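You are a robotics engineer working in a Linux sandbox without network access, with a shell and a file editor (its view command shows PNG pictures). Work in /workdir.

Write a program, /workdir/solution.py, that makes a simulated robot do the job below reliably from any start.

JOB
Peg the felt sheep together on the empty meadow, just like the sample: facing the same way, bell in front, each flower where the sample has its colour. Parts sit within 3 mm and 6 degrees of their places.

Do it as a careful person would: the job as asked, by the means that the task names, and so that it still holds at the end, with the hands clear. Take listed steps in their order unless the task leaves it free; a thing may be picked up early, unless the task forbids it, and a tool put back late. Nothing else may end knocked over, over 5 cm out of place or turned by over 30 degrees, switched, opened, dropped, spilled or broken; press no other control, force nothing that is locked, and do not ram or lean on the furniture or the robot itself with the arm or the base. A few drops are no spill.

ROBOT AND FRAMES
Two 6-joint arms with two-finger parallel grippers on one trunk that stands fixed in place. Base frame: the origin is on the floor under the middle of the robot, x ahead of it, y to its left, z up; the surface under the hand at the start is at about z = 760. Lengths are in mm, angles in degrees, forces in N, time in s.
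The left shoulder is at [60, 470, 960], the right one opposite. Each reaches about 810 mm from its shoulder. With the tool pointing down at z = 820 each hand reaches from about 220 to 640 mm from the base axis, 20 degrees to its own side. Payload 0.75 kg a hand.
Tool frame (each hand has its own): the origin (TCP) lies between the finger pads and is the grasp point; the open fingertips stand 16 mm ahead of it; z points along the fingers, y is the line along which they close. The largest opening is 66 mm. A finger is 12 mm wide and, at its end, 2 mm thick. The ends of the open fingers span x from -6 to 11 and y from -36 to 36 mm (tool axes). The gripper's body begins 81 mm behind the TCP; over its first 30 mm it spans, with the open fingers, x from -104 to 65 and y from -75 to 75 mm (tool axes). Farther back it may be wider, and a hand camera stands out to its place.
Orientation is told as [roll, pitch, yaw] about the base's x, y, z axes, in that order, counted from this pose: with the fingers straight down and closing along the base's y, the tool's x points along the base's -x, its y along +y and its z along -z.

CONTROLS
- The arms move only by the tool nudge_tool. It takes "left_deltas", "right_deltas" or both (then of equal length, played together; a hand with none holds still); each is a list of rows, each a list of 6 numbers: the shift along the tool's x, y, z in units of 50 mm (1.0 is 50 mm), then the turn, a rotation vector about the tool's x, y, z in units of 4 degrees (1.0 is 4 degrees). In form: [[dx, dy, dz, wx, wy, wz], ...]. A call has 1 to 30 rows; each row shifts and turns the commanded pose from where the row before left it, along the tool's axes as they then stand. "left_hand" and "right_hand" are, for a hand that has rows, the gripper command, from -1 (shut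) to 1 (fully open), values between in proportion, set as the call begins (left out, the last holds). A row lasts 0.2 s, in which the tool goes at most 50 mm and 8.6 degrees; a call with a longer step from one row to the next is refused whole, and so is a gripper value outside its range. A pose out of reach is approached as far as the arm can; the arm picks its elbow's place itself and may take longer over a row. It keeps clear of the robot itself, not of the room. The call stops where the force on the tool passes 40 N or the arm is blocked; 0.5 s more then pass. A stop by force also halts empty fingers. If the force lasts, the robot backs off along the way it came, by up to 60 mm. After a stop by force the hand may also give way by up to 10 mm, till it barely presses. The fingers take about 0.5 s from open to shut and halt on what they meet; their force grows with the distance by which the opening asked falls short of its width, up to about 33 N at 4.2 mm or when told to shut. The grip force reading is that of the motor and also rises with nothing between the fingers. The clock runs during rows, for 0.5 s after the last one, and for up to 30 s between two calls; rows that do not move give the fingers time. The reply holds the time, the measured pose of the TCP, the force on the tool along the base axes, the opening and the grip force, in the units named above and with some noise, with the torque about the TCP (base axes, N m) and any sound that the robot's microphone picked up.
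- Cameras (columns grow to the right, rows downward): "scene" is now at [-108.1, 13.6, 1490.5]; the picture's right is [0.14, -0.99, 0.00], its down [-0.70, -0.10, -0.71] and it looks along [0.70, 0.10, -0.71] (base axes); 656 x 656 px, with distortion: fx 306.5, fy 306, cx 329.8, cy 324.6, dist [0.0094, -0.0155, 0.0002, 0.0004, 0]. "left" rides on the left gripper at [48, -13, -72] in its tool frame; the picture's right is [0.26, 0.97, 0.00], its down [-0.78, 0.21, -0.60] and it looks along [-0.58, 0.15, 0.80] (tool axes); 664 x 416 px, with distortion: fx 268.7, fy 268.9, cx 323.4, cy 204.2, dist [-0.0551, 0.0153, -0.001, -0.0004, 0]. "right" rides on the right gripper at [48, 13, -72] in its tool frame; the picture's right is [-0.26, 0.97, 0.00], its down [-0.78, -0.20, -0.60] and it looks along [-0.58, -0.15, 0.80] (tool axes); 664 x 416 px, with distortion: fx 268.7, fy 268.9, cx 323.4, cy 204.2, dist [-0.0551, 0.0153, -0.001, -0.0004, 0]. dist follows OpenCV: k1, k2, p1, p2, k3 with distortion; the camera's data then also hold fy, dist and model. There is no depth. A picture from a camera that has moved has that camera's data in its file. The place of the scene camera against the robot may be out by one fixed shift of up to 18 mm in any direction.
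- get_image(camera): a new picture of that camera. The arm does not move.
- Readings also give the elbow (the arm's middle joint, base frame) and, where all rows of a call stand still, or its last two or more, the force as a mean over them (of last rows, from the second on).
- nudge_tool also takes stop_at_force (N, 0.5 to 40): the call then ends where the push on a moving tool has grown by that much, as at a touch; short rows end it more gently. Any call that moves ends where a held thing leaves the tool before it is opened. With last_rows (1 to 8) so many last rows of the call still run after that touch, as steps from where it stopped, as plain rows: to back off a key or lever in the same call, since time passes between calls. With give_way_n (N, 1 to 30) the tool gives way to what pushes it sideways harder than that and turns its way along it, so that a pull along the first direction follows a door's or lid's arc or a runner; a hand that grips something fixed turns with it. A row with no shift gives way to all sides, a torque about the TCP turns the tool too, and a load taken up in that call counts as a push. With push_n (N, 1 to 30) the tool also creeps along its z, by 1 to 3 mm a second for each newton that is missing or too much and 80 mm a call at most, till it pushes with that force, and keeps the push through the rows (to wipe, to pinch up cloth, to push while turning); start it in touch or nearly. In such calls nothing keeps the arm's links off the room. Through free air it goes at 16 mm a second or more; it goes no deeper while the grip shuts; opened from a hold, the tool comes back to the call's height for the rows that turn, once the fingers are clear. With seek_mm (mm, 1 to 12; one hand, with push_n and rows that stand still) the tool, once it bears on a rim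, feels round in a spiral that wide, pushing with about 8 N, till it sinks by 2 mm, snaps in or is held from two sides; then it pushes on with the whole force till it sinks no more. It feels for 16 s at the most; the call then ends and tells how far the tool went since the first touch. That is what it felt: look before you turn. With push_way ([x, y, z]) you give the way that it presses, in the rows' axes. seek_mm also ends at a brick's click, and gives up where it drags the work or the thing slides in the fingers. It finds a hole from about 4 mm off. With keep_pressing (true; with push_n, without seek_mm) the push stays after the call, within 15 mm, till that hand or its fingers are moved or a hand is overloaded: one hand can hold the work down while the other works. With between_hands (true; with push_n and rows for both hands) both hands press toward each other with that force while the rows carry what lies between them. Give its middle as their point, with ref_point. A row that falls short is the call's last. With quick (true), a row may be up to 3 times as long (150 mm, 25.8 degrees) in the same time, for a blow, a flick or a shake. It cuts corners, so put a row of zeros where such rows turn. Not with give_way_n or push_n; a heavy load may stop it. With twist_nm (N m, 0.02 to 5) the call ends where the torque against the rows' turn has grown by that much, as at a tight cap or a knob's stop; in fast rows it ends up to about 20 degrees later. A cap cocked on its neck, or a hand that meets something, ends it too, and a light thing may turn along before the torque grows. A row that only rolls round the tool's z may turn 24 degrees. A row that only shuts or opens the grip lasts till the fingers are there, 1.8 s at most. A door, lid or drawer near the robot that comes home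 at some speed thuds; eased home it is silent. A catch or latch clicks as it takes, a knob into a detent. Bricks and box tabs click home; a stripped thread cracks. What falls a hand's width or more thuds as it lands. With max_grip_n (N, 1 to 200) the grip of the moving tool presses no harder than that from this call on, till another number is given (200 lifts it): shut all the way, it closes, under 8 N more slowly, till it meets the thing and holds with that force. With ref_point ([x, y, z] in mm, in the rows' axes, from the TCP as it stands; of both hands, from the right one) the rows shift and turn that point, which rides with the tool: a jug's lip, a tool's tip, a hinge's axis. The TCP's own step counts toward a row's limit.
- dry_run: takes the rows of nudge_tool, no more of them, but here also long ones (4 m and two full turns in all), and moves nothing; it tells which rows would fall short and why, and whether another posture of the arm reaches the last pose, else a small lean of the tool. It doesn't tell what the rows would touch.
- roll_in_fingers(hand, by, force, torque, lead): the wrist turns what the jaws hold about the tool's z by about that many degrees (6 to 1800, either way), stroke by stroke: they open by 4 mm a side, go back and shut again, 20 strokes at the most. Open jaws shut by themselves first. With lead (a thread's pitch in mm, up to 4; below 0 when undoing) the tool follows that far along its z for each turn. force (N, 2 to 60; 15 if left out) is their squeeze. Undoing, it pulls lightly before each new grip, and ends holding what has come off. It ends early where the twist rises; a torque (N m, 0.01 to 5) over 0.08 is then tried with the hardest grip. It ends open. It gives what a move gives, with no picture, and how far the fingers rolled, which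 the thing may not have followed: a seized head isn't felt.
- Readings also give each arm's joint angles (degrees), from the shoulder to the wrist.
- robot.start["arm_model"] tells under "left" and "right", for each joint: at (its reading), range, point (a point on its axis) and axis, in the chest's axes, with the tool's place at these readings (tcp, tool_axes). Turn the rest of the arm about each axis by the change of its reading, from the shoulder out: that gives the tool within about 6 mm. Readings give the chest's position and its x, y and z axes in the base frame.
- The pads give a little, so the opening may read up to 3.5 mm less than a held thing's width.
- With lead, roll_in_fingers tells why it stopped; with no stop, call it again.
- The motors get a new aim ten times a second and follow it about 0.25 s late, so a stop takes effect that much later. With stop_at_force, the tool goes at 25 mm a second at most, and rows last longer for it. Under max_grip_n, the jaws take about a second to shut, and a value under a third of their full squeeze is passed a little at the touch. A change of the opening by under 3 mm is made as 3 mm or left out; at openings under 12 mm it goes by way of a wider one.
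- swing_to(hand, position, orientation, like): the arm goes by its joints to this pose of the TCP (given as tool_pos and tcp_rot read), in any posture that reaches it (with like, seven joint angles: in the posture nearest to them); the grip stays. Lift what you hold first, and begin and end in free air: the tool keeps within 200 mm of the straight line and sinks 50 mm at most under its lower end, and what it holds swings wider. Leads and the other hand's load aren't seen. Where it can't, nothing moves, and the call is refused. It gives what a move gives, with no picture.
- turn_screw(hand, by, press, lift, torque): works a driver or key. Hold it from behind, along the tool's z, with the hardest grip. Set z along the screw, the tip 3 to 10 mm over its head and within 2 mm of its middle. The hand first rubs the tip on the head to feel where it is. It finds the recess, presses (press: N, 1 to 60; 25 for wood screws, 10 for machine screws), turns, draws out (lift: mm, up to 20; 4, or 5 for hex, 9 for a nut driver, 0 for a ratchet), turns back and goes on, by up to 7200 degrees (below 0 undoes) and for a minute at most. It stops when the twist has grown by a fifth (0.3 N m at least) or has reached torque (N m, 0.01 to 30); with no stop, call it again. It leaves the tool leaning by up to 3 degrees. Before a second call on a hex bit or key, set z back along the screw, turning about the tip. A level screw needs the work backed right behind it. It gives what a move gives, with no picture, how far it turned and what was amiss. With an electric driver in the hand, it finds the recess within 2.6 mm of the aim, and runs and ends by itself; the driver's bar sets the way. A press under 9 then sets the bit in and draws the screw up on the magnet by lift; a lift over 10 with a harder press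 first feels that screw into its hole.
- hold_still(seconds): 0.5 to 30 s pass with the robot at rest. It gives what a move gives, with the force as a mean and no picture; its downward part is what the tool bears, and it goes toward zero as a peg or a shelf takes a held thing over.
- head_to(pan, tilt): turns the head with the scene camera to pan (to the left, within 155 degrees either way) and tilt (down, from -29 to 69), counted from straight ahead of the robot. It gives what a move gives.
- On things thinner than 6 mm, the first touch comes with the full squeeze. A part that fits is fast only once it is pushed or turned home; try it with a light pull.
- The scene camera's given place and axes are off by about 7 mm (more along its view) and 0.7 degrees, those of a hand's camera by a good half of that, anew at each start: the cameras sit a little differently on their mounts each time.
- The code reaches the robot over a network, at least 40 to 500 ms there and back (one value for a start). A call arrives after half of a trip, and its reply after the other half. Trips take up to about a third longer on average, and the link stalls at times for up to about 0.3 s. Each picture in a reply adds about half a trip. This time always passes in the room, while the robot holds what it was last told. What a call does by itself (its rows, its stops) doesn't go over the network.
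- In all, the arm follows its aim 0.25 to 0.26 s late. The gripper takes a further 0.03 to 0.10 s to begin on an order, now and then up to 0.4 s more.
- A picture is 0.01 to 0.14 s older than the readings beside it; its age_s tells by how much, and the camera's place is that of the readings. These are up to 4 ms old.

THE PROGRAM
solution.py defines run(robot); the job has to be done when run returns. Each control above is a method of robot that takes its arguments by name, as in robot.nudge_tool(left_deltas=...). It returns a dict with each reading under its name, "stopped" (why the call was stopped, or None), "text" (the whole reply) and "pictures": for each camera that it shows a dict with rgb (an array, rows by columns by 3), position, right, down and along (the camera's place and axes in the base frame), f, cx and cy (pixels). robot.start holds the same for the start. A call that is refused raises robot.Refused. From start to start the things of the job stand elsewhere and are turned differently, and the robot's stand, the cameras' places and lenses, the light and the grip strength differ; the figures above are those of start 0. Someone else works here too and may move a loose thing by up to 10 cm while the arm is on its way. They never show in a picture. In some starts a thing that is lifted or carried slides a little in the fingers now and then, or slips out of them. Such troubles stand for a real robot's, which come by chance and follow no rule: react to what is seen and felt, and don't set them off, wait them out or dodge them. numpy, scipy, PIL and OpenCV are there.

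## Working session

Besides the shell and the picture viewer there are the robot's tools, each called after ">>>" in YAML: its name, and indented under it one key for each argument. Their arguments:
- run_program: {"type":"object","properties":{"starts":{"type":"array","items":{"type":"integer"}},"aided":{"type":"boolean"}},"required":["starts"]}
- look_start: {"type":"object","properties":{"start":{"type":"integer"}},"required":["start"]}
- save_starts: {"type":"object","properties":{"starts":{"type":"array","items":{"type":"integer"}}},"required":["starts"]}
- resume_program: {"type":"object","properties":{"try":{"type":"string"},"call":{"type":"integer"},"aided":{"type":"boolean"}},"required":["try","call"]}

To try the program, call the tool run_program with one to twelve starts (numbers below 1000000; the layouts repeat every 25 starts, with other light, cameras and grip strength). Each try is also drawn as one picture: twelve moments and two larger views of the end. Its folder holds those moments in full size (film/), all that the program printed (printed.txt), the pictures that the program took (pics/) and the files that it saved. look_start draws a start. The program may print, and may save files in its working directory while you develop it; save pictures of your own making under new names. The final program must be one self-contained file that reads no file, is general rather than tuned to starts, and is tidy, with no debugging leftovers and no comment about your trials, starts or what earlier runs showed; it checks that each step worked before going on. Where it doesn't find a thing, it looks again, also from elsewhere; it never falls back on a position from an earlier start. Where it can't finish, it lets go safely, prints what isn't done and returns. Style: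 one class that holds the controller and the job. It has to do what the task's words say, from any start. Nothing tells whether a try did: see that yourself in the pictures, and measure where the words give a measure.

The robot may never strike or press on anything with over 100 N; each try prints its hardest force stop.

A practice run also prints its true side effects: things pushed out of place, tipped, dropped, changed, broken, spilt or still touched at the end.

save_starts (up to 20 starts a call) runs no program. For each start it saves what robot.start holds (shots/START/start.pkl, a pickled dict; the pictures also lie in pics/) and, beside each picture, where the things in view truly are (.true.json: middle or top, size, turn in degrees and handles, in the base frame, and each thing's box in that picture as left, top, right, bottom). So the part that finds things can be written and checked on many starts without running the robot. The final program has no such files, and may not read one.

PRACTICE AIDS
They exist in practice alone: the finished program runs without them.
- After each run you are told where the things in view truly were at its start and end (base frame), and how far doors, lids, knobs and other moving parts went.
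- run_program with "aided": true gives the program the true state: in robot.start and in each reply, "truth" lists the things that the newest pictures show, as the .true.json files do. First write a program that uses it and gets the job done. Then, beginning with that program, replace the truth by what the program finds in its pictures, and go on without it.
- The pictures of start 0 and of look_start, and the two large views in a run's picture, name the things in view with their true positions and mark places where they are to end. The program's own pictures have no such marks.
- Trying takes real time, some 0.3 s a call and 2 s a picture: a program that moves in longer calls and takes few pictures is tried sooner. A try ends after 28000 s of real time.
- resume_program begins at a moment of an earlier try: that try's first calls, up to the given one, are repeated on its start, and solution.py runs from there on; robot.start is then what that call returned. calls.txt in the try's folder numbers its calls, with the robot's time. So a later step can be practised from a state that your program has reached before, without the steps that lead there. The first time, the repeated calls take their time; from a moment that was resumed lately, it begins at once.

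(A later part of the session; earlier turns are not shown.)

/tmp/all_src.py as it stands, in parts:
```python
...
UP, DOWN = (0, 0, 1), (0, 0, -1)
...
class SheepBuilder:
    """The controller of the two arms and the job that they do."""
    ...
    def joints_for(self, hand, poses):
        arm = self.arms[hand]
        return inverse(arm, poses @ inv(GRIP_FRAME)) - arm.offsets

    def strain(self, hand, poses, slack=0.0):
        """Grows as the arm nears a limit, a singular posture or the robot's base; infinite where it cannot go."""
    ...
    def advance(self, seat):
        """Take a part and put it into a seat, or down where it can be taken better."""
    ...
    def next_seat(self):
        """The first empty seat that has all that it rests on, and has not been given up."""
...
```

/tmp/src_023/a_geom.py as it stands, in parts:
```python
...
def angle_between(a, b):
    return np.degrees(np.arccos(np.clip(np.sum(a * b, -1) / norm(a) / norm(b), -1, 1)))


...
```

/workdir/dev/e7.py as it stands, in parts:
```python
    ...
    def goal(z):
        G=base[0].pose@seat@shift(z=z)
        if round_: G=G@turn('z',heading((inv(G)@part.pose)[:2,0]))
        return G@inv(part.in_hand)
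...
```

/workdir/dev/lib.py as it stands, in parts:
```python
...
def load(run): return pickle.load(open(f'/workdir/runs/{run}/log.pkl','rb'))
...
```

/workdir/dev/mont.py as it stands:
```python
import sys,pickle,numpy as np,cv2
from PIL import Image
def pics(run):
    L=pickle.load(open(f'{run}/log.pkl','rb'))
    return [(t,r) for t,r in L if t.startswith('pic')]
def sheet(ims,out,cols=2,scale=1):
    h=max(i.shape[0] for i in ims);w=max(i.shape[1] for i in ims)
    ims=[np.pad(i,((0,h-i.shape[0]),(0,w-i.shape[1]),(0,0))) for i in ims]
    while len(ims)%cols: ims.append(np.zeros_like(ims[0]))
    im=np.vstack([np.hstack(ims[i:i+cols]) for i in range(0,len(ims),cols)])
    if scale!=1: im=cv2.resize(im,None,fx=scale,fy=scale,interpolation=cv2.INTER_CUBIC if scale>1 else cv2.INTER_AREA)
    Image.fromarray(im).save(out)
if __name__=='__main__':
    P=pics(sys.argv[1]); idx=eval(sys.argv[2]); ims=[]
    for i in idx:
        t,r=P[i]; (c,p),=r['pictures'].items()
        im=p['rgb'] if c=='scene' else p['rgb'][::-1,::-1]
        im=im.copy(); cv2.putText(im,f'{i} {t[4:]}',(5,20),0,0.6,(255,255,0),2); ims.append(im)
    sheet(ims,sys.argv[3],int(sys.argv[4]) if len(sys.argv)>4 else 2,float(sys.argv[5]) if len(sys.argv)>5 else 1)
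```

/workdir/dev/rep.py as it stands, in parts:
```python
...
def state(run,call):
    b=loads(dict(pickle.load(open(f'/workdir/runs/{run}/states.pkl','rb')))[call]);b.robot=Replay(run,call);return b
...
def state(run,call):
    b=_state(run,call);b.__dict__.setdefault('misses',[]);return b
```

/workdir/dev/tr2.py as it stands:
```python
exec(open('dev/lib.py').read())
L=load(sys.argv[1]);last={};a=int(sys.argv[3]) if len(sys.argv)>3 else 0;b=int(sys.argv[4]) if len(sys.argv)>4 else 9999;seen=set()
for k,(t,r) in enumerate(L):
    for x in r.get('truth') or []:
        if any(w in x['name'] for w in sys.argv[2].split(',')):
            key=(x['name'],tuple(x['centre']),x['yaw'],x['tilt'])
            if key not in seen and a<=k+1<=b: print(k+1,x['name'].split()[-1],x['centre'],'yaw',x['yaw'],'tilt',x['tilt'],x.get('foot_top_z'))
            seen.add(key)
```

```bash
cd /workdir && sed -n 325,360p runs/026_start6/notes.txt | cut -c1-200; echo; sed -n 222,256p runs/026_start9/notes.txt | cut -c1-200; echo; sed -n 262,293p runs/026_start2/notes.txt | cut -c1-200
```

```text
[t1796 c751]   grip 14.9 7.2 F [0.7, -0.6, 0.1] q [36. 40. 89. 26. 48. 90.]
  hold [-0.  0.  0.  0. -0.  0.] 14.9
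  onward 8.5 (array([433.,  72., 765.,   0.,   0., 119.]), True)
[t1830 c762]   meas w 0.93 m 0.74 n 34 seat [ 0.9 -1.1  0.1 -0.2 -0.1  0.4] hand [0.3 0.2 1.2 0.2 0.2 3.4] rel [-0.8 -1.5  9.7 -0.5  0.1 -3.7]
  NOVIEW
[t1833 c766]   meas w 0.97 m 0.79 n 70 seat [-0.3  0.7 -0.4 -0.   0.  -0. ] hand [ 0.3 -0.1  0.7  2.1 -0.6 -1. ] rel [ 0.7 -0.7  2.8  0.6 -2.5  0.9] apart 0
   edge [ 0.3 -0.2 -0.2] dz 0.0 F [-0.1, 0.3, -0.5]
   PRESS ear [1. 5.] [-0.1  0.2 -6.6] F [1.4, -1.1, -1.2] sag [-0.3 -2.1  0.7 -0.7 -0.3 -0.8]
[t1840 c770]   meas w 0.96 m 0.60 n 34 seat [ 1.1 -2.6 -2.   0.3 -0.  -0.1] hand [ 0.5  0.2  1.3  1.1  8.2 -1.5] rel [ 3.5 -2.7 -4.3 -7.3 -3.8  2.3]
   SINK [ 1.  5. 10.] [ 0.6  4.4 -4.3] False
[t1859 c777]   meas w 0.92 m 0.58 n 60 seat [-1.3  2.5  3.   0.   0.3  0.1] hand [-0.7 -0.3 -1.1  2.1 -9.3  2. ] rel [-1.8  3.8  3.3  8.8 -1.5 -2. ] apart 74
   edge [-1.   1.1 -0.1] dz 0.0 F [-1.6, 1.7, 0.0]
   PRESS ear [2.2 5. ] [-0.6 -0.  -6.2] F [1.7, -2.1, -0.6] sag [-0.3 -1.9  0.3 -0.7 -0.1 -0.8]
[t1868 c782]   meas w 0.98 m 0.63 n 35 seat [-0.1 -0.3 -1.1  0.5 -0.   0.2] hand [-0.1  0.4 -0.6  1.   2.2 -0.3] rel [ 0.5 -0.2 -4.1 -1.2 -0.9  0.2]
   PRESS ear [ 1.2 10. ] [ 0.3 -1.6 -9. ] F [0.7, -1.0, 0.7] sag [-0.3 -1.9  0.3 -0.7 -0.1 -0.8]
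[t1872 c785]   meas w 0.97 m 0.72 n 37 seat [ 0.9 -1.5 -0.7  0.1  0.  -0.1] hand [-0.5  0.2  1.   2.8  3.  -0. ] rel [ 0.6  0.5 -8.6 -4.  -3.3  0.1]
   SINK [ 2.2  5.  10. ] [-0.8  0.3 -8.6] True
[t1880 c791]   meas w 0.94 m 0.77 n 153 seat [-1.4  3.2  2.3 -0.2  0.2  0. ] rel [-1.   0.7 -0.4 -2.   0.3 -0.4]
  DONE ear [1.7 2. ] m 0.77
[t1880 c791] SEAT ear 13 try 3
[t1880 c791]  pick ear left lean 45/47 w 15.6 cost 4.5  [433.  72. 765.]
  spot r 0.53 m 0.73 n 95 [-1.  -0.3  1.6  0.1 -0.5  1.4]
  spot r 0.61 m 0.82 n 120 [ 0.3  0.2 -0.   0.2  0.1 -0. ]
   edge [ 0.6 -1.5  1.2] dz -5.0 F [-0.7, 1.1, 0.2]
[t1911 c801]   grip 14.6 8.4 F [-0.8, -0.1, 0.6] q [ 66.  56.  66. -53.  74. -64.]
  hold [ 0. -0.  0. -0. -0.  0.] 14.6
  onward 1.3 False
[t1945 c812]   meas w 0.77 m 0.97 n 38 seat [-2.6 -5.2 -0.   1.2 -0.7  0.8] hand [-0.4 -0.   1.6  0.3 -2.6 -0.3] rel [6.1 4.8 4.4 2.8 1.4 0.3]
[t1960 c819]   meas w 0.75 m 0.73 n 71 seat [ 0.3 -0.9  0.7  0.6 -0.8  0.3] hand [-0.1 -0.1 -0.4  1.3  0.5  1.3] rel [ 0.4  1.   6.8 -0.8 -1.  -0.3] apart 66
   edge [-0.8  0.1 -0.5] dz 0.0 F [0.9, -0.8, -1.2]
   PRESS ear [1. 5.] [ 1.9  0.4 -1.5] F [-1.4, 0.6, 1.4] sag [-0.2 -1.8 -0.3  0.1  0.1 -1.2]
[t1966 c823]   meas w 0.74 m 0.75 n 30 seat [ 2.2  0.7 -0.   1.2  0.4 -1.8] hand [-0.2 -0.2  0.3  0.9 10.6 -0.3] rel [  0.2  -2.4   0.6 -12.7  -0.3   3. ]
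   SINK [1. 5. 9.] [ 1.5 -1.9  0.6] False
TROUBLE the left arm cannot reach @ <module> advance put_down insert straight
the left arm cannot reach; looking again
[t1969 c824] LETGO {'left': (14.6, True), 'right': (66.0, False)}

  DONE body [1.8 2.9] m 0.89
[t1051 c491] SEAT tuft 9 try 1
[t1051 c491]  pick tuft right lean 35/35 w 19.4 cost 1.6  [388. -63. 760.]
  spot r 0.47 m 0.83 n 64 [ 0.6  2.9  0.4 -0.2 -0.1  0.4]
  spot r 0.49 m 0.88 n 77 [ 0.3 -0.1  0.1  0.  -0.  -0.2]
   edge [0.2 0.6 0.2] dz -3.0 F [0.4, 1.3, -0.8]
[t1083 c503]   grip 18.6 4.4 F [1.2, 1.9, -0.5] q [ 64.  44.  84. -44.  54. 105.]
  hold [-0.2 -0.3 -0.2  0.4 -2.4 -0.1] 18.6
  onward 1.0 False
[t1108 c512]   meas w 0.70 m 0.83 n 93 seat [ 0.9 -0.8  0.2  1.   1.6  0.8] hand [ 1.1  0.1 -2.2 -0.3 -2.1  0.5] rel [   1.7   -4.4   14.    -3.1    2.  -165.8]
[t1120 c518]   meas w 0.75 m 0.77 n 117 seat [-0.1  0.6 -0.3  0.5  0.3 -0.3] hand [0.1 0.1 0.3 0.2 1.6 0.1] rel [   1.1    0.8    2.9    2.8    0.8 -165. ] apart 52
   edge [ 0.3  0.2 -1.5] dz 0.0 F [-0.7, 0.7, -0.7]
   PRESS tuft [1. 5.] [ 0.5  0.  -7.7] F [4.2, 2.7, 0.1] sag [ 0.1 -1.4 -0.3 -0.5 -0.4  0.8]
[t1126 c522]   meas w 0.74 m 0.75 n 47 seat [ 0.2 -0.8 -0.   0.1  0.7  1. ] hand [-0.3 -0.3  0.7 -0.   1.1  0.1] rel [  -1.1   -0.    -8.1    4.4    0.9 -166.1]
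   PRESS tuft [ 1.2 11.5] [ 1.1 -0.  -8. ] F [-3.5, -2.8, -0.2] sag [ 0.1 -1.4 -0.3 -0.5 -0.4  0.8]
[t1129 c525]   meas w 0.73 m 0.75 n 45 seat [ 0.1 -0.6  0.3 -0.2  0.3  0.7] hand [-0.2 -0.2  0.3 -0.8  0.3  0.6] rel [  -1.5    0.4   -8.4    4.7   -0.2 -167. ]
   PRESS tuft [ 1.2 13.5] [  1.7   0.8 -10.4] F [1.6, 0.5, 0.2] sag [ 0.1 -1.4 -0.3 -0.5 -0.4  0.8]
[t1133 c528]   meas w 0.75 m 0.83 n 25 seat [ 0.3 -0.1  0.8 -0.6  0.1  0.8] hand [ 0.4 -0.   0.1  1.   1.2 -0.7] rel [  -1.2    1.2  -11.4    6.1    1.1 -167.7]
   SINK [ 1.   5.  11.5] [  1.3  -0.  -11.5] True
[t1142 c534]   meas w 0.81 m 0.69 n 21 seat [-0.5 -0.2 -0.1 -0.  -1.3 -1.6] rel [  -0.1    0.7   -2.2    0.6   -1.4 -163.8]
  DONE tuft [2.5 1. ] m 0.69
[t1142 c534] SEAT collar 10 try 1
[t1142 c534]  pick collar right lean 50/50 w 30.0 cost 5.5  [ 426. -139.  760.]
  spot r 0.88 m 0.97 n 112 [ 0.1  5.8  2.7  0.1 -1.2 -1.3]
  spot r 0.84 m 0.96 n 123 [-0.9 -0.2 -0.2 -0.   0.2 -0.3]
   edge [0.8 3.  2.7] dz -5.0 F [0.5, 0.5, 0.7]
   edge [0.8 2.1 2.1] dz 0.0 F [0.2, -0.3, 2.4]
   edge [0.6 1.6 1.8] dz 0.0 F [-0.1, 0.4, 2.3]
[t1168 c545]   grip 29.1 8.1 F [1.0, 1.7, 0.2] q [  56.   36.  116. -107.   34.  141.]
  hold [-0.4 -0.2 -0.1  0.1  1.2 -0.1] 29.1
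  onward 3.7 False
[t1207 c557]   meas w 0.71 m 0.94 n 122 seat [ 1.5  2.5  2.  -0.5  1.2 -1.9] hand [ 0.1  0.2 -0.4 -3.3 -1.  -3.5] rel [ 3.  -2.6  5.3  0.9  1.4  6.7]
TROUBLE the right arm cannot reach @ <module> advance put_down insert straight
the right arm cannot reach; looking again
[t1207 c557] LETGO {'left': (65.5, False), 'right': (29.1, True)}

[t1320 c571]   meas w 0.84 m 0.84 n 174 seat [ 2.   2.5  1.9 -0.6 -0.  -0.1] hand [ 0.1 -0.2 -0.5 -2.5 -3.8  3.5] rel [ 2.2 -1.9  5.8 -5.3  3.4 -1.1]
[t1331 c576]   meas w 0.85 m 0.81 n 281 seat [ 0.3 -0.3  0.1 -0.4 -0.  -0.2] hand [ 0.2  0.3 -0.2  1.9 -0.1 -4. ] rel [0.7 0.5 4.5 3.5 1.2 1.8] apart 64
   edge [-0.7 -1.2 -0.7] dz 0.0 F [-1.9, -1.6, -0.1]
   PRESS head [1. 5.] [ 0.  -1.1 -7.4] F [-0.9, 0.7, -0.7] sag [-0.1 -1.6 -0.8  0.  -0.   0.2]
[t1340 c581]   meas w 0.85 m 0.78 n 214 seat [ 0.3 -0.3 -0.3  0.1  0.  -0.3] hand [-0.2 -0.   0.5 -1.3 -0.2  0.2] rel [ 0.2  0.  -7.4 -1.1 -1.   0.9]
   PRESS head [ 1.2 17. ] [ -0.5   0.5 -16.3] F [1.6, 1.1, 0.2] sag [-0.1 -1.6 -0.8  0.  -0.   0.2]
[t1345 c584]   meas w 0.89 m 0.80 n 214 seat [-0.4  1.1 -0.8 -0.3  0.3 -0.2] hand [-0.  -0.   0.2  0.5  0.3 -1.1] rel [  0.3   0.7 -15.8  -0.3  -1.    1.7]
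   SINK [ 1.  5. 17.] [  0.2  -0.9 -15.7] True
[t1354 c590]   meas w 0.90 m 0.92 n 314 seat [ 1.4  0.4  0.3  0.  -0.1 -0.8] rel [1.2 0.4 0.2 0.4 0.3 2.5]
  DONE head [1.3 2.5] m 0.92
[t1354 c590] SEAT ear 12 try 1
  detours 443 best 8.1 in 25s
[t1354 c590]  pick ear right lean 30/9 w 15.6 cost 8.2 rest [362. -85. 763.]
  spot r 0.73 m 0.96 n 98 [-0.9  0.5  0.6  0.3  2.   0.7]
  spot r 0.63 m 0.98 n 121 [-0.1  0.2  0.1  0.4  0.4  0. ]
   edge [-0.4  0.4  1.9] dz -4.9 F [-0.3, -1.1, -0.2]
[t1400 c598]   grip 14.8 7.2 F [0.6, -1.1, 0.3] q [47. 39. 87. 15. 53. -5.]
  hold [ 0.7  0.2 -0.1 -0.1  0.6  0.6] 14.8
  onward 8.2 (array([340., -64., 763., -26., -32., 142.]), False)
   edge [0.5 1.4 3.2] dz -4.0 F [0.3, 0.2, -0.5]
  again ear r 0.68 upset False tilt 31 [ 1.   1.5 -0.1 13.4 19.1 -0.1] true [([337.0, -74.0, 764.0], 144.0, 31), ([298.0, -39.0, 764.0], 4.0, 31)]
[t1423 c609] SEAT ear 12 try 2
[t1423 c609]  pick ear left lean 60/30 w 16.3 cost 7.0  [341. -62. 762.]
  spot r 0.59 m 0.83 n 83 [-0.3  0.3  2.1  0.6 -0.9  0. ]
  spot r 0.59 m 0.79 n 105 [ 0.2 -0.4  1.8 -0.1 -0.5  0.9]
   edge [-0.2  0.2 -1.5] dz -5.0 F [2.5, -3.1, -1.3]
[t1454 c620]   grip 15.2 7.7 F [-1.4, 1.8, 0.0] q [ 53.  59.  52.  33.  63. 110.]
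  hold [-0.4 -0.3 -0.   5.3  0.7  2.1] 15.2
  onward 7.6 False
[t1491 c631]   meas w 0.86 m 0.80 n 123 seat [ 0.2  0.9  2.  -0.5 -0.1 -0.1] hand [-1.   0.3  1.3  4.5 -1.   3.4] rel [-0.1  0.1  3.8 -2.8  4.9  2.6]
TROUBLE the left arm cannot reach @ <module> advance put_down insert straight
the left arm cannot reach; looking again
```

```bash
cd /workdir && cat > dev/rp1.py <<'E'
exec(open('/workdir/dev/rep.py').read())
run,call=sys.argv[1],int(sys.argv[2])
b=state(run,call)
old=SheepBuilder.straight
def st(b,hand,goal,*a,**k):
    s=b.strain(hand,goal,4)
    print('straight',b.robot.k,hand,'q',b.joints_for(hand,goal).round(1),'strain',np.round(s,2),'off',b.arms[hand].offsets.round(1))
    if not np.isfinite(s): print('range',b.arms[hand].range.T, 'pos',goal[:3,3],'lean',angle_between(goal[:3,2],np.array(DOWN)))
    return old(b,hand,goal,*a,**k)
SheepBuilder.straight=st
seat=b.next_seat() if len(sys.argv)<4 else b.seats[int(sys.argv[3])]
try: b.advance(seat)
except Exception as e: print(repr(e))
E
(python3 dev/rp1.py 026_start6 791; python3 dev/rp1.py 026_start9 534) > /tmp/a.txt 2>&1 & python3 dev/rp1.py 026_start2 609; wait; cat /tmp/a.txt; sed -n 95,165p src/a_geom.py
```

```text
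straight 615 left q [ 53.1  58.   51.5  32.5  64.2 110.1] strain 0.0 off [ 1.2 -0.5  0.6 -1.7 -1.  -1.5]
straight 617 left q [ 53.2  58.   52.5  32.8  62.6 110. ] strain 0.0 off [ 1.2 -0.5  0.6 -1.7 -1.  -1.5]
straight 620 left q [ 53.2  57.6  52.3  32.7  63.6 110.8] strain 0.0 off [ 1.2 -0.5  0.6 -1.7 -1.  -1.5]
straight 621 left q [ 53.2  56.5  51.9  32.1  65.1 112.1] strain 0.0 off [ 1.2 -0.5  0.6 -1.7 -1.  -1.5]
straight 626 left q [  43.8   60.3   36.4   -3.9   24.4 -166.4] strain 0.98 off [ 1.2 -0.5  0.6 -1.7 -1.  -1.5]
straight 631 left q [ 42.1  58.9  40.8  14.2  19.6 179.1] strain inf off [ 1.2 -0.5  0.6 -1.7 -1.  -1.5]
range [[-175. -104.    2. -175. -105. -175.]
 [ 175.   70.  178.  175.  126.  175.]] pos [603.36 -60.26 924.37] lean 62.05575763403831
Trouble('the left arm cannot reach')
straight 796 left q [ 65.5  53.4  67.7 -52.6  73.6 -62.9] strain 0.0 off [-0.6  0.1 -0.3  2.6 -0.4  0.3]
straight 798 left q [ 65.4  54.6  67.  -52.5  73.6 -63.1] strain 0.0 off [-0.6  0.1 -0.3  2.6 -0.4  0.3]
straight 801 left q [ 65.5  54.2  66.2 -52.4  74.6 -65.1] strain 0.0 off [-0.6  0.1 -0.3  2.6 -0.4  0.3]
straight 802 left q [ 65.5  52.7  66.  -52.   75.8 -66.5] strain 0.0 off [-0.6  0.1 -0.3  2.6 -0.4  0.3]
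straight 807 left q [ 37.1  49.1  50.4  21.9  38.6 148.8] strain 0.0 off [-0.6  0.1 -0.3  2.6 -0.4  0.3]
straight 812 left q [ 38.   47.9  54.4  22.6  33.3 147.4] strain 0.0 off [-0.6  0.1 -0.3  2.6 -0.4  0.3]
straight 823 left q [ 38.   48.2  54.2  22.7  32.7 148.2] strain 0.0 off [-0.6  0.1 -0.3  2.6 -0.4  0.3]
straight 824 left q [38.2  nan  nan  nan  nan  nan] strain inf off [-0.6  0.1 -0.3  2.6 -0.4  0.3]
range [[-175. -104.    2. -175. -105. -175.]
 [ 175.   70.  178.  175.  126.  175.]] pos [592.78   4.33 928.67] lean 36.7532543044157
Trouble('the left arm cannot reach')
straight 538 right q [  55.7   33.3  116.  -103.9   33.2  137.1] strain 0.0 off [ 0.1  0.3 -0.7 -0.8  1.1  1.8]
straight 540 right q [  55.7   34.5  115.8 -105.    33.3  138.6] strain 0.0 off [ 0.1  0.3 -0.7 -0.8  1.1  1.8]
straight 545 right q [  55.7   33.4  115.9 -104.2   33.1  137.7] strain 0.0 off [ 0.1  0.3 -0.7 -0.8  1.1  1.8]
straight 546 right q [  55.7   30.4  116.6 -100.8   32.5  133.6] strain 0.0 off [ 0.1  0.3 -0.7 -0.8  1.1  1.8]
straight 552 right q [ 45.1  57.9  39.1 -32.2  38.6  42.1] strain 0.06 off [ 0.1  0.3 -0.7 -0.8  1.1  1.8]
straight 557 right q [ 46.4  70.4  13.5 -29.8  55.3  40.6] strain inf off [ 0.1  0.3 -0.7 -0.8  1.1  1.8]
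range [[-175. -104.    2. -175. -105. -175.]
 [ 175.   70.  178.  175.  126.  175.]] pos [619.64  -2.1  904.28] lean 49.36732779513251
Trouble('the right arm cannot reach')


def pointing(azimuth, lean, spin=0.0):
    """Tool orientation: the fingers lean from straight down toward the azimuth."""
    return turn("z", azimuth) @ turn("y", -np.asarray(lean)) @ turn("z", spin) @ turn("y", 180.0)


# ---------------------------------------------------------------- arm kinematics

def arm_geometry(start, hand):
    """Link lengths and joint ranges of a six-joint arm with a spherical wrist."""
    model = start["arm_model"][hand]
    points = np.array(model["point"]) + start["chest position"]
    shoulder, elbow, wrist = points[1], points[3], points[5]
    bend = angle_between(elbow - shoulder, wrist - elbow) - model["at"][3]
    return Record(
        shoulder=shoulder, upper=norm(elbow - shoulder), fore=norm(wrist - elbow), crank=-bend,
        tool=norm(np.array(model["tcp"]) + start["chest position"] - wrist),
        sense=np.sign(model["axis"][0][2]), range=np.array(model["range"])[[0, 1, 3, 4, 5, 6]])


def forward(arm, joints):
    """Frames of the elbow, the wrist and the tool."""
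    q = np.moveaxis(np.asarray(joints, float), -1, 0)
    elbow = (shift(*arm.shoulder) @ turn("z", arm.sense * q[0]) @ turn("y", q[1] + arm.crank)
             @ shift(z=arm.upper))
    wrist = elbow @ turn("y", q[2] - arm.crank) @ shift(z=arm.fore)
    tool = (wrist @ turn("z", arm.sense * q[3]) @ turn("y", q[4]) @ turn("z", arm.sense * q[5])
            @ shift(z=arm.tool))
    return elbow, wrist, tool


def inverse(arm, tool):
    """Joint angles with the elbow up and the wrist bent down; NaN where out of reach."""
    reach = tool[..., :3, 3] - arm.tool * tool[..., :3, 2] - arm.shoulder
    azimuth = np.degrees(np.arctan2(reach[..., 1], reach[..., 0]))
    with np.errstate(invalid="ignore"):
        bend = np.arccos((norm(reach) ** 2 - arm.upper ** 2 - arm.fore ** 2) / (2 * arm.upper * arm.fore))
    upper = np.degrees(np.arctan2(norm(reach[..., :2]), reach[..., 2])
                       - np.arctan2(arm.fore * np.sin(bend), arm.upper + arm.fore * np.cos(bend)))
    bend = np.degrees(bend)
    rest = turn("y", -upper - bend) @ turn("z", -azimuth) @ tool
    return np.stack([
        arm.sense * azimuth, upper - arm.crank, bend + arm.crank,
        arm.sense * np.degrees(np.arctan2(rest[..., 1, 2], rest[..., 0, 2])),
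        np.degrees(np.arccos(np.clip(rest[..., 2, 2], -1, 1))),
        arm.sense * np.degrees(np.arctan2(rest[..., 2, 1], -rest[..., 2, 0]))], -1)


def senses(path):
    """For each step of a path, the way in which each joint turns or has last turned."""
    ways = [np.zeros(6)]
    for step in np.diff(path, axis=0):
        ways.append(np.where(np.abs(step) > 0.004, np.sign(step), ways[-1]))
    return np.array(ways[1:])


def read_pose(reply, hand):
    roll, pitch, yaw = reply[hand + "_tcp_rot"]
    return (shift(*reply[hand + "_tool_pos"]) @ turn("z", yaw) @ turn("y", pitch) @ turn("x", roll)
            @ turn("y", 180.0))


def read_joints(arm, reply, hand):
    """The joint angles that agree best with the rounded readings of both the joints and the tool."""
    joints = np.delete(reply[hand + "_joint angles"], 2)
    here, *moved = forward(arm, joints + np.r_[np.zeros((1, 6)), 0.01 * np.eye(6)])[2]
    weights = np.array([1, 1, 1, 0.7, 0.7, 0.7])
    rows = np.array([difference(pose, here) * weights / 0.01 for pose in moved]).T
    return joints + np.linalg.solve(rows.T @ rows + 2 * np.eye(6),
                                    rows.T @ (difference(read_pose(reply, hand), here) * weights))
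```

```bash
cd /workdir && sed -n 100,289p src/b_shapes.py
```

```text
GRIPPER_BODY = [piece(points, None, like="finger") for points in (
    squared((-81, 33, 76), (-112, 40, 76), x=-3),
    squared((-112, 30, 28), (-220, 34, 34), x=-3),
    squared((-62, 14, 24), (-98, 20, 24), x=48),
    squared((-106, 12, 24), (-125, 38, 24), (-162, 38, 24), x=-70) + np.repeat([[-25, 0, 0], [0, 0, 0]], [4, 8], 0))]
FOREARM = [piece(turned((-330, 42), (30, 42)), None, like="finger")]
UP, DOWN = (0, 0, 1), (0, 0, -1)
LEG_HOLES = [(8 + i * 19, 14 + j * 11) for i in (-1, 1) for j in (-1, 1)]
FLOWER_HOLES = [(-54, -12), (-24, -35), (14, -38), (48, -25)]
MEADOW_TOP = 20.0
MEADOW = [
    piece(np.r_[ring(68.6, 51, z=MEADOW_TOP, count=40), ring(70.1, 52.5, z=17.9, count=40)], "grass", trust=0.2),
    piece(np.r_[ring(75, 57, count=30), ring(75, 57, z=16, count=30)], None, like="bark")
] + [piece(ring(radius, z=MEADOW_TOP, x=x, y=y), "not grass", UP)
     for holes, radius in ((LEG_HOLES, 6.0), (FLOWER_HOLES, 3.45)) for x, y in holes]


def mark(stuff, centre, azimuth, rise, points, on=0, trust=1.0):
    """A flat mark on a piece, looking toward this azimuth and this high above the level."""
    frame = shift(*centre) @ turn("z", azimuth) @ turn("y", 90 - rise)
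    return piece(carry(frame, points), stuff, frame[:3, 2], on, trust)


def on_skull(points):
    """These points, lifted or lowered onto the top of the head."""
    inside = 1 - np.sum(((points[:, :2] - SKULL_CENTRE[:2]) / SKULL_RADII[:2]) ** 2, 1)
    return np.c_[points[:, :2], SKULL_CENTRE[2] + SKULL_RADII[2] * np.sqrt(inside)]


def flower(colour):
    petal = ovoid((4.2, 4.7, 4.2), (7.5, 0, 37.4), count=50)
    return [piece(turned((0, 2.4), (0.8, 2.9), (36, 2.9)), "stem")] + [
        piece(carry(turn("z", angle), petal), colour, trust=0.4) for angle in range(0, 360, 60)
    ] + [piece(ovoid((5, 5, 4.5), (0, 0, 38.5), count=50), None, like=colour)]


NECK, TAIL = -27.6, 32.5
SKULL_CENTRE, SKULL_RADII = np.array([3.9, 0, 15.9]), np.array([24.3, 18.2, 19.1])
CROWN, EAR_SLOT = -2.0, (12.9, 9.6)
LEG = [piece(turned((0, 3.8), (2.6, 5.5), (53.4, 5.5), (56, 3.8)), "black")]
BODY, STANDING_BODY = ([
    piece(ovoid((44.1, 27.6, 22.2), (0, 0, 21.2), 3.9, 200), "wool", trust=0.15),
    piece(squared((46, 4.4, 4.4), (69.6, 4.4, 4.4), (70.5, 3.8, 3.8), x=NECK), "peg", trust=peg_trust),
    piece(turned((40, 14), (46, 14), x=NECK), None, like="wool"),
    mark("pit", (TAIL, 0, 42.5), 0, 78, ring(3.3, count=12))] for peg_trust in (0.25, 1.0))
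COLLAR = [
    piece(turned((0, 14), (1, 15), (7.7, 15), (8.7, 14)), "red", trust=0.5),
    piece(ovoid((4, 4, 4), (-18.6, 0, 4.5), count=80), "gold"),
    piece(squared((8.7, 4.7, 4.7)), "pit", UP)]
HEAD = [
    piece(np.maximum(ovoid(SKULL_RADII, SKULL_CENTRE), [-99, -99, 0]), "black", trust=0.4),
    piece(np.r_[ovoid((5.5, 9.8, 10.3), (-21.7, 0, 10.2)), ovoid((12.4, 14.4, 12.9), (-8.7, 0, 13.9))],
          "black", trust=0.4),
    piece(on_skull(ring(3.3, x=CROWN, count=12)), "pit", (-0.2, 0, 1)),
    mark("skin", (-26.9, 0, 13.8), 180, 20, ring(4.4, count=12), on=1)
] + [piece(on_skull(squared((0, 4.2, 2.5), x=EAR_SLOT[0], y=side * EAR_SLOT[1])), "pit", (0.1, 0.6 * side, 0.8))
     for side in (1, -1)
     ] + [mark("white", (-10.4, 12.1 * side, 23.2), 123 * side, 24, ring(4.6, count=12)) for side in (1, -1)]
EAR = [
    piece(carry(shift(0, 11.8, 14.3) @ turn("x", -3.3), ovoid((7.8, 14.6, 5.0), power=2.2)), "black", trust=0.6),
    piece(squared((0, 3.3, 1.4), (1.3, 3.9, 2.0), (14, 3.9, 2.0)), "black"),
    mark("skin", (0, 14.7, 18.3), 90, 86.7, ring(9.4, 4.1, count=16))]
TUFT = [
    piece(ovoid((9.7, 9.7, 9.2), (0, 0, 19.7)), "wool", trust=0.2),
    piece(turned((0, 2.4), (0.8, 2.9), (14, 2.9)), "peg")]
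COLOURS = ("yellow", "pink", "blue", "orange")
SHAPES = dict(leg=LEG, body=BODY, collar=COLLAR, head=HEAD, ear=EAR, tuft=TUFT,
              **{colour: flower(colour) for colour in COLOURS})
SIGN = [piece(squared((0, 45, 18.3), (36, 45, 0.5)), "wool", trust=0.5)]
RACK_TOP, RACK_FLOOR = 14.0, 4.0
RACK_WIDE_HOLES = [(x, y) for x in (0, 38) for y in (-20, 20)]
RACK_FLOWER_HOLES = [(x, y) for x in (117, 159) for y in (-20, 20)]
RACK_NARROW_HOLES = [(75, -20), (75, 20)] + RACK_FLOWER_HOLES
RACK = [piece(squared((0, 114, 40), (RACK_TOP, 114, 40), x=60), None, like="rack")] + [
    piece(ring(radius, z=RACK_TOP, x=x, y=y), "pit", UP)
    for holes, radius in ((RACK_WIDE_HOLES, 6.0), (RACK_NARROW_HOLES, 3.45)) for x, y in holes]
RACKED = ("leg",) + COLOURS
PEGGED = RACKED + ("tuft",)
FLAT = ("ear", "collar")


def new_kind(stuffs, middle, radius, period, squeeze, fallen, usual=((0, 0),), tipping=()):
    """A kind of part.

    It shows as a blob of one of the stuffs, looks the same after a turn by the period about its axis (0: any turn) and is
    gripped with a force. The tilts are pairs of pitch and roll: in which it may lie after a fall, in which it usually
    rests, and from which it tips over when it is let go."""
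    return Record(stuffs=stuffs.split(), middle=middle, radius=radius, period=period, squeeze=squeeze,
                  fallen=list(fallen), usual=list(usual), tipping=list(tipping))


KINDS = dict(
    body=new_kind("wool", (0, 0, 21), 28, 360, 20, [(0, 90), (0, -90), (90, 0), (-90, 0), (-155, 0)]),
    **{colour: new_kind(colour, (0, 0, 37), 10, 60, 11, [(0, 78), (180, 0)]) for colour in COLOURS},
    collar=new_kind("red", (0, 0, 5), 14, 360, 8, [(0, 90)]),
    head=new_kind("black", (0, 0, 15), 18, 360, 15,
                  [(0, 90), (0, -90), (0, 180), (-20, 0), (0, 45), (0, -45), (0, 135), (0, -135)]),
    leg=new_kind("black", (0, 0, 32), 6, 0, 20, [(90, 0)]),
    ear=new_kind("skin black", (0, 10, 13), 9, 360, 9, [(73, 0), (-73, 0), (180, 0)],
                 usual=[(12.6, -28.4), (-12.6, -28.4)], tipping=[(0, -65), (0, -80), (0, 20)]),
    tuft=new_kind("wool", (0, 0, 19.7), 9, 0, 6, [(70, 0)]))


def resting(kind, tilts, spot, level, step=20):
    """Poses in which a part of this kind may rest on a level with its main blob over a spot."""
    info, poses = KINDS[kind], []
    for pitch, roll in tilts:
        period = info.period if (pitch, roll) in ((0, 0), (180, 0)) else 360
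        for yaw in np.arange(0, max(period, 1), step):
            pose = turn("z", yaw) @ turn("x", roll) @ turn("y", pitch)
            poses.append(shift(*(spot[:2] - carry(pose, info.middle)[:2]), level - lowest(SHAPES[kind], pose)) @ pose)
    return poses


def merged(things, frame):
    """One shape, in this frame, made of several things; what lies below their floors is cut off."""
    shape = []
    for thing in things:
        first = len(shape)
        for old in thing.shape:
            points = carry(thing.pose, old.points)
            if old.solid and points[:, 2].max() > thing.floor + 1:
                points[:, 2] = np.maximum(points[:, 2], thing.floor - 2)
            facing = None if old.solid else frame[:3, :3].T @ thing.pose[:3, :3] @ old.facing
            shape.append(piece(carry(inv(frame), points), old.stuff, facing, old.on + first, old.trust, old.like))
    return shape


def move_with(things, pose):
    """Let the first of these things go to this pose, and the others with it."""
    motion = pose @ inv(things[0].pose)
    for thing in things:
        thing.pose = motion @ thing.pose


def new_seat(kind, base, offset, depth, peck=3.5, tip=(0, 0, 0)):
    """A place for a part: its pose on a base, how deep it goes, how deep it is tried, and where its peg or hole is."""
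    return Thing(kind=kind, base=base, offset=offset, depth=depth, peck=peck, tip=np.array(tip, float), part=None, tries=0)


def sheep_seats(ground, colours, facing):
    """The seats of all parts on the seat that holds the meadow, in stages; within a stage the order is free."""
    body = new_seat("body", ground, shift(*np.mean(LEG_HOLES, 0), 50.7) @ turn("z", facing), 12, 5)
    head = new_seat("head", body, shift(NECK - 10, 0, 54.5), 16, 4, (10, 0, 0))
    return [[*(new_seat("leg", ground, shift(*hole, 6), 14) for hole in LEG_HOLES),
             *(new_seat(colour, ground, shift(*hole, 6), 14) for colour, hole in zip(colours, FLOWER_HOLES))],
            [body], [new_seat("tuft", body, shift(TAIL, 0, 32), 10.5)],
            [new_seat("collar", body, shift(NECK, 0, 45.5), 25, 5)], [head],
            [new_seat("ear", head, shift(EAR_SLOT[0], side * EAR_SLOT[1], 22.7) @ turn("z", 90 - 90 * side), 8)
             for side in (1, -1)],
            [new_seat("tuft", head, shift(CROWN, 0, 22), 12)]]


def seat_pose(seat):
    """Where a seat's part belongs, going by the nearest part below it that is there."""
    return (seat.base.part.pose if seat.base.part else seat_pose(seat.base)) @ seat.offset


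def stand_in(seat):
    return place(SHAPES[seat.kind], seat_pose(seat))


def symmetries(kind):
    """The turns about its axis after which a part looks the same."""
    return turn("z", np.arange(0, 360, KINDS[kind].period or 15))


def mouth(seat, height=0.0):
    """The place where a part's peg or hole first meets its seat, or this high above it."""
    return carry(seat_pose(seat), seat.tip + [0, 0, seat.depth + height])


def seat_floor(seat):
    """The height below which a seated part is hidden."""
    return seat_pose(seat)[2, 3] + seat.depth + 2 if seat.kind in PEGGED + ("ear",) else -np.inf


def seat_error(seat, pose):
    """How far, in mm and in degrees, a part at this pose is from its seat."""
    error = inv(seat_pose(seat)) @ pose
    keyed = KINDS[seat.kind].period == 360
    middle = np.array(KINDS[seat.kind].middle) * (0.5 if seat.kind in COLOURS else 1)
    return norm(carry(error, middle) - middle), norm(untwist(error)[3:]) if keyed else angle_between(error[:3, 2], UP)


def sits_well(seat, pose, leeway=1.0):
    """Whether a part at this pose is in its seat, as far as pictures tell; an ear has play in its slot."""
    distance, angle = seat_error(seat, pose)
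    most_distance, most_angle = (4.5, 13) if seat.kind == "ear" else (3.5, 9)
    return distance < most_distance * leeway and angle < most_angle * leeway
```

```bash
cd /workdir && python3 - <<'E'
exec(open('dev/lib.py').read())
L=load('026_start11')
for x in L[-1][1].get('truth') or [r for t,r in L if r.get('truth')][-1]['truth']: print(x)
E
for s in 11 12 15; do echo == $s; python3 dev/tr2.py 026_start$s head,body,collar,meadow 500 900 | tail -22; done
```

```text
{'name': 'green meadow base', 'centre': [602.0, 28.0, 770.0], 'size': [150.0, 114.0, 20.0], 'yaw': -47.0, 'tilt': 0, 'foot_top_z': [760.0, 780.0]}
{'name': 'black sheep leg', 'centre': [622.0, 11.0, 794.0], 'size': [11.0, 11.0, 56.0], 'yaw': 159.0, 'tilt': 0, 'foot_top_z': [766.0, 822.0]}
{'name': 'black sheep leg', 'centre': [613.0, 53.0, 794.0], 'size': [11.0, 11.0, 56.0], 'yaw': -85.0, 'tilt': 1, 'foot_top_z': [766.0, 822.0]}
{'name': 'black sheep leg', 'centre': [639.0, 25.0, 794.0], 'size': [11.0, 11.0, 56.0], 'yaw': -170.0, 'tilt': 1, 'foot_top_z': [766.0, 822.0]}
{'name': 'black sheep leg', 'centre': [596.0, 39.0, 794.0], 'size': [11.0, 11.0, 56.0], 'yaw': -32.0, 'tilt': 1, 'foot_top_z': [766.0, 822.0]}
{'name': 'yellow felt flower', 'centre': [556.0, 59.0, 787.0], 'size': [23.0, 23.0, 43.0], 'yaw': -158.0, 'tilt': 0, 'foot_top_z': [766.0, 809.0]}
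{'name': 'pink felt flower', 'centre': [559.0, 22.0, 787.0], 'size': [23.0, 23.0, 43.0], 'yaw': -49.0, 'tilt': 0, 'foot_top_z': [766.0, 809.0]}
{'name': 'blue felt flower', 'centre': [583.0, -7.0, 787.0], 'size': [23.0, 23.0, 43.0], 'yaw': 136.0, 'tilt': 0, 'foot_top_z': [766.0, 809.0]}
{'name': 'orange felt flower', 'centre': [616.0, -24.0, 787.0], 'size': [23.0, 23.0, 43.0], 'yaw': 132.0, 'tilt': 0, 'foot_top_z': [766.0, 809.0]}
{'name': 'woolly sheep body', 'centre': [617.0, 32.0, 846.0], 'size': [90.0, 56.0, 72.0], 'yaw': -47.0, 'tilt': 0, 'foot_top_z': [810.0, 882.0]}
{'name': 'red bell collar', 'centre': [595.0, 55.0, 861.0], 'size': [38.0, 30.0, 9.0], 'yaw': -48.0, 'tilt': 0, 'foot_top_z': [857.0, 866.0]}
{'name': 'black sheep head', 'centre': [590.0, 60.0, 883.0], 'size': [57.0, 36.0, 34.0], 'yaw': -47.0, 'tilt': 0, 'foot_top_z': [866.0, 900.0]}
{'name': 'black sheep ear', 'centre': [600.0, -90.0, 764.0], 'size': [16.0, 30.0, 20.0], 'yaw': -116.0, 'tilt': 31, 'foot_top_z': [746.0, 781.0]}
{'name': 'black sheep ear', 'centre': [679.0, 168.0, 764.0], 'size': [16.0, 30.0, 20.0], 'yaw': -99.0, 'tilt': 31, 'foot_top_z': [746.0, 781.0]}
{'name': 'cream wool tuft', 'centre': [639.0, 8.0, 856.0], 'size': [20.0, 20.0, 29.0], 'yaw': -144.0, 'tilt': 0, 'foot_top_z': [842.0, 871.0]}
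{'name': 'cream wool tuft', 'centre': [438.0, -158.0, 774.0], 'size': [20.0, 20.0, 29.0], 'yaw': 179.0, 'tilt': 0, 'foot_top_z': [760.0, 789.0]}
== 11
568 head [423.0, -77.0, 801.0] yaw -75.0 tilt 1 [783.0, 818.0]
569 head [422.0, -78.0, 781.0] yaw -76.0 tilt 1 [764.0, 799.0]
570 head [422.0, -76.0, 778.0] yaw -76.0 tilt 2 [760.0, 795.0]
571 head [422.0, -75.0, 777.0] yaw -76.0 tilt 0 [760.0, 794.0]
586 head [424.0, -76.0, 778.0] yaw -76.0 tilt 1 [761.0, 796.0]
587 head [424.0, -74.0, 790.0] yaw -76.0 tilt 0 [773.0, 807.0]
588 head [424.0, -74.0, 804.0] yaw -76.0 tilt 1 [786.0, 821.0]
590 head [593.0, 59.0, 924.0] yaw -47.0 tilt 1 [907.0, 942.0]
591 head [588.0, 55.0, 909.0] yaw -47.0 tilt 1 [892.0, 926.0]
593 head [588.0, 55.0, 910.0] yaw -47.0 tilt 1 [893.0, 927.0]
596 head [588.0, 60.0, 907.0] yaw -48.0 tilt 2 [889.0, 925.0]
598 head [589.0, 60.0, 908.0] yaw -48.0 tilt 1 [890.0, 925.0]
599 head [589.0, 59.0, 908.0] yaw -48.0 tilt 1 [890.0, 926.0]
602 head [590.0, 60.0, 902.0] yaw -48.0 tilt 2 [884.0, 920.0]
603 collar [594.0, 55.0, 861.0] yaw -48.0 tilt 0 [857.0, 866.0]
603 head [590.0, 60.0, 891.0] yaw -48.0 tilt 2 [873.0, 910.0]
604 head [590.0, 60.0, 892.0] yaw -48.0 tilt 2 [873.0, 910.0]
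606 body [615.0, 31.0, 846.0] yaw -47.0 tilt 0 [810.0, 882.0]
606 collar [593.0, 55.0, 861.0] yaw -49.0 tilt 0 [857.0, 866.0]
606 head [589.0, 59.0, 884.0] yaw -47.0 tilt 2 [866.0, 902.0]
609 body [617.0, 32.0, 846.0] yaw -47.0 tilt 0 [810.0, 882.0]
609 head [590.0, 60.0, 883.0] yaw -47.0 tilt 0 [866.0, 900.0]
== 12
502 body [552.0, -124.0, 846.0] yaw -133.0 tilt 0 [810.0, 882.0]
502 collar [574.0, -101.0, 862.0] yaw -133.0 tilt 4 [856.0, 867.0]
505 collar [574.0, -102.0, 861.0] yaw -133.0 tilt 0 [857.0, 866.0]
519 head [439.0, -206.0, 777.0] yaw -151.0 tilt 0 [760.0, 794.0]
520 head [441.0, -205.0, 793.0] yaw -151.0 tilt 0 [776.0, 810.0]
521 head [443.0, -204.0, 811.0] yaw -151.0 tilt 1 [793.0, 828.0]
523 head [575.0, -98.0, 934.0] yaw -136.0 tilt 2 [916.0, 953.0]
524 head [577.0, -96.0, 917.0] yaw -135.0 tilt 1 [899.0, 934.0]
525 head [576.0, -95.0, 909.0] yaw -135.0 tilt 1 [892.0, 927.0]
526 head [576.0, -95.0, 910.0] yaw -135.0 tilt 1 [892.0, 927.0]
529 head [577.0, -96.0, 903.0] yaw -134.0 tilt 2 [885.0, 921.0]
531 head [578.0, -96.0, 904.0] yaw -134.0 tilt 2 [886.0, 922.0]
535 head [579.0, -97.0, 902.0] yaw -134.0 tilt 2 [884.0, 920.0]
536 body [552.0, -126.0, 846.0] yaw -134.0 tilt 0 [810.0, 882.0]
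536 collar [574.0, -103.0, 861.0] yaw -134.0 tilt 0 [857.0, 866.0]
536 head [579.0, -99.0, 890.0] yaw -134.0 tilt 2 [871.0, 908.0]
539 body [553.0, -125.0, 846.0] yaw -134.0 tilt 2 [809.0, 884.0]
539 collar [576.0, -102.0, 861.0] yaw -134.0 tilt 2 [856.0, 866.0]
539 head [581.0, -97.0, 882.0] yaw -134.0 tilt 2 [864.0, 901.0]
542 collar [575.0, -102.0, 861.0] yaw -134.0 tilt 0 [857.0, 866.0]
542 head [579.0, -97.0, 883.0] yaw -134.0 tilt 0 [866.0, 900.0]
== 15
690 body [525.0, -157.0, 846.0] yaw -133.0 tilt 2 [809.0, 884.0]
690 collar [548.0, -133.0, 861.0] yaw -133.0 tilt 2 [856.0, 866.0]
691 body [526.0, -157.0, 846.0] yaw -133.0 tilt 2 [809.0, 884.0]
693 collar [547.0, -134.0, 861.0] yaw -133.0 tilt 0 [857.0, 866.0]
707 head [401.0, -227.0, 777.0] yaw -50.0 tilt 0 [760.0, 794.0]
708 head [401.0, -227.0, 793.0] yaw -50.0 tilt 1 [776.0, 810.0]
709 head [402.0, -227.0, 810.0] yaw -50.0 tilt 1 [793.0, 828.0]
711 head [551.0, -127.0, 920.0] yaw -134.0 tilt 2 [902.0, 938.0]
712 head [549.0, -129.0, 905.0] yaw -134.0 tilt 2 [887.0, 922.0]
713 head [550.0, -129.0, 905.0] yaw -133.0 tilt 2 [888.0, 923.0]
715 head [550.0, -129.0, 906.0] yaw -133.0 tilt 1 [888.0, 923.0]
716 head [552.0, -129.0, 905.0] yaw -134.0 tilt 2 [887.0, 922.0]
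718 head [552.0, -128.0, 905.0] yaw -133.0 tilt 2 [888.0, 923.0]
719 head [552.0, -128.0, 906.0] yaw -133.0 tilt 2 [888.0, 923.0]
722 head [552.0, -128.0, 900.0] yaw -134.0 tilt 2 [882.0, 918.0]
723 body [526.0, -156.0, 846.0] yaw -133.0 tilt 0 [810.0, 882.0]
723 collar [547.0, -133.0, 861.0] yaw -133.0 tilt 0 [857.0, 866.0]
723 head [553.0, -128.0, 892.0] yaw -133.0 tilt 3 [874.0, 910.0]
726 body [526.0, -155.0, 846.0] yaw -133.0 tilt 1 [809.0, 883.0]
726 collar [547.0, -132.0, 861.0] yaw -133.0 tilt 1 [856.0, 866.0]
726 head [553.0, -127.0, 883.0] yaw -134.0 tilt 3 [864.0, 902.0]
729 head [552.0, -128.0, 883.0] yaw -133.0 tilt 0 [866.0, 900.0]
```

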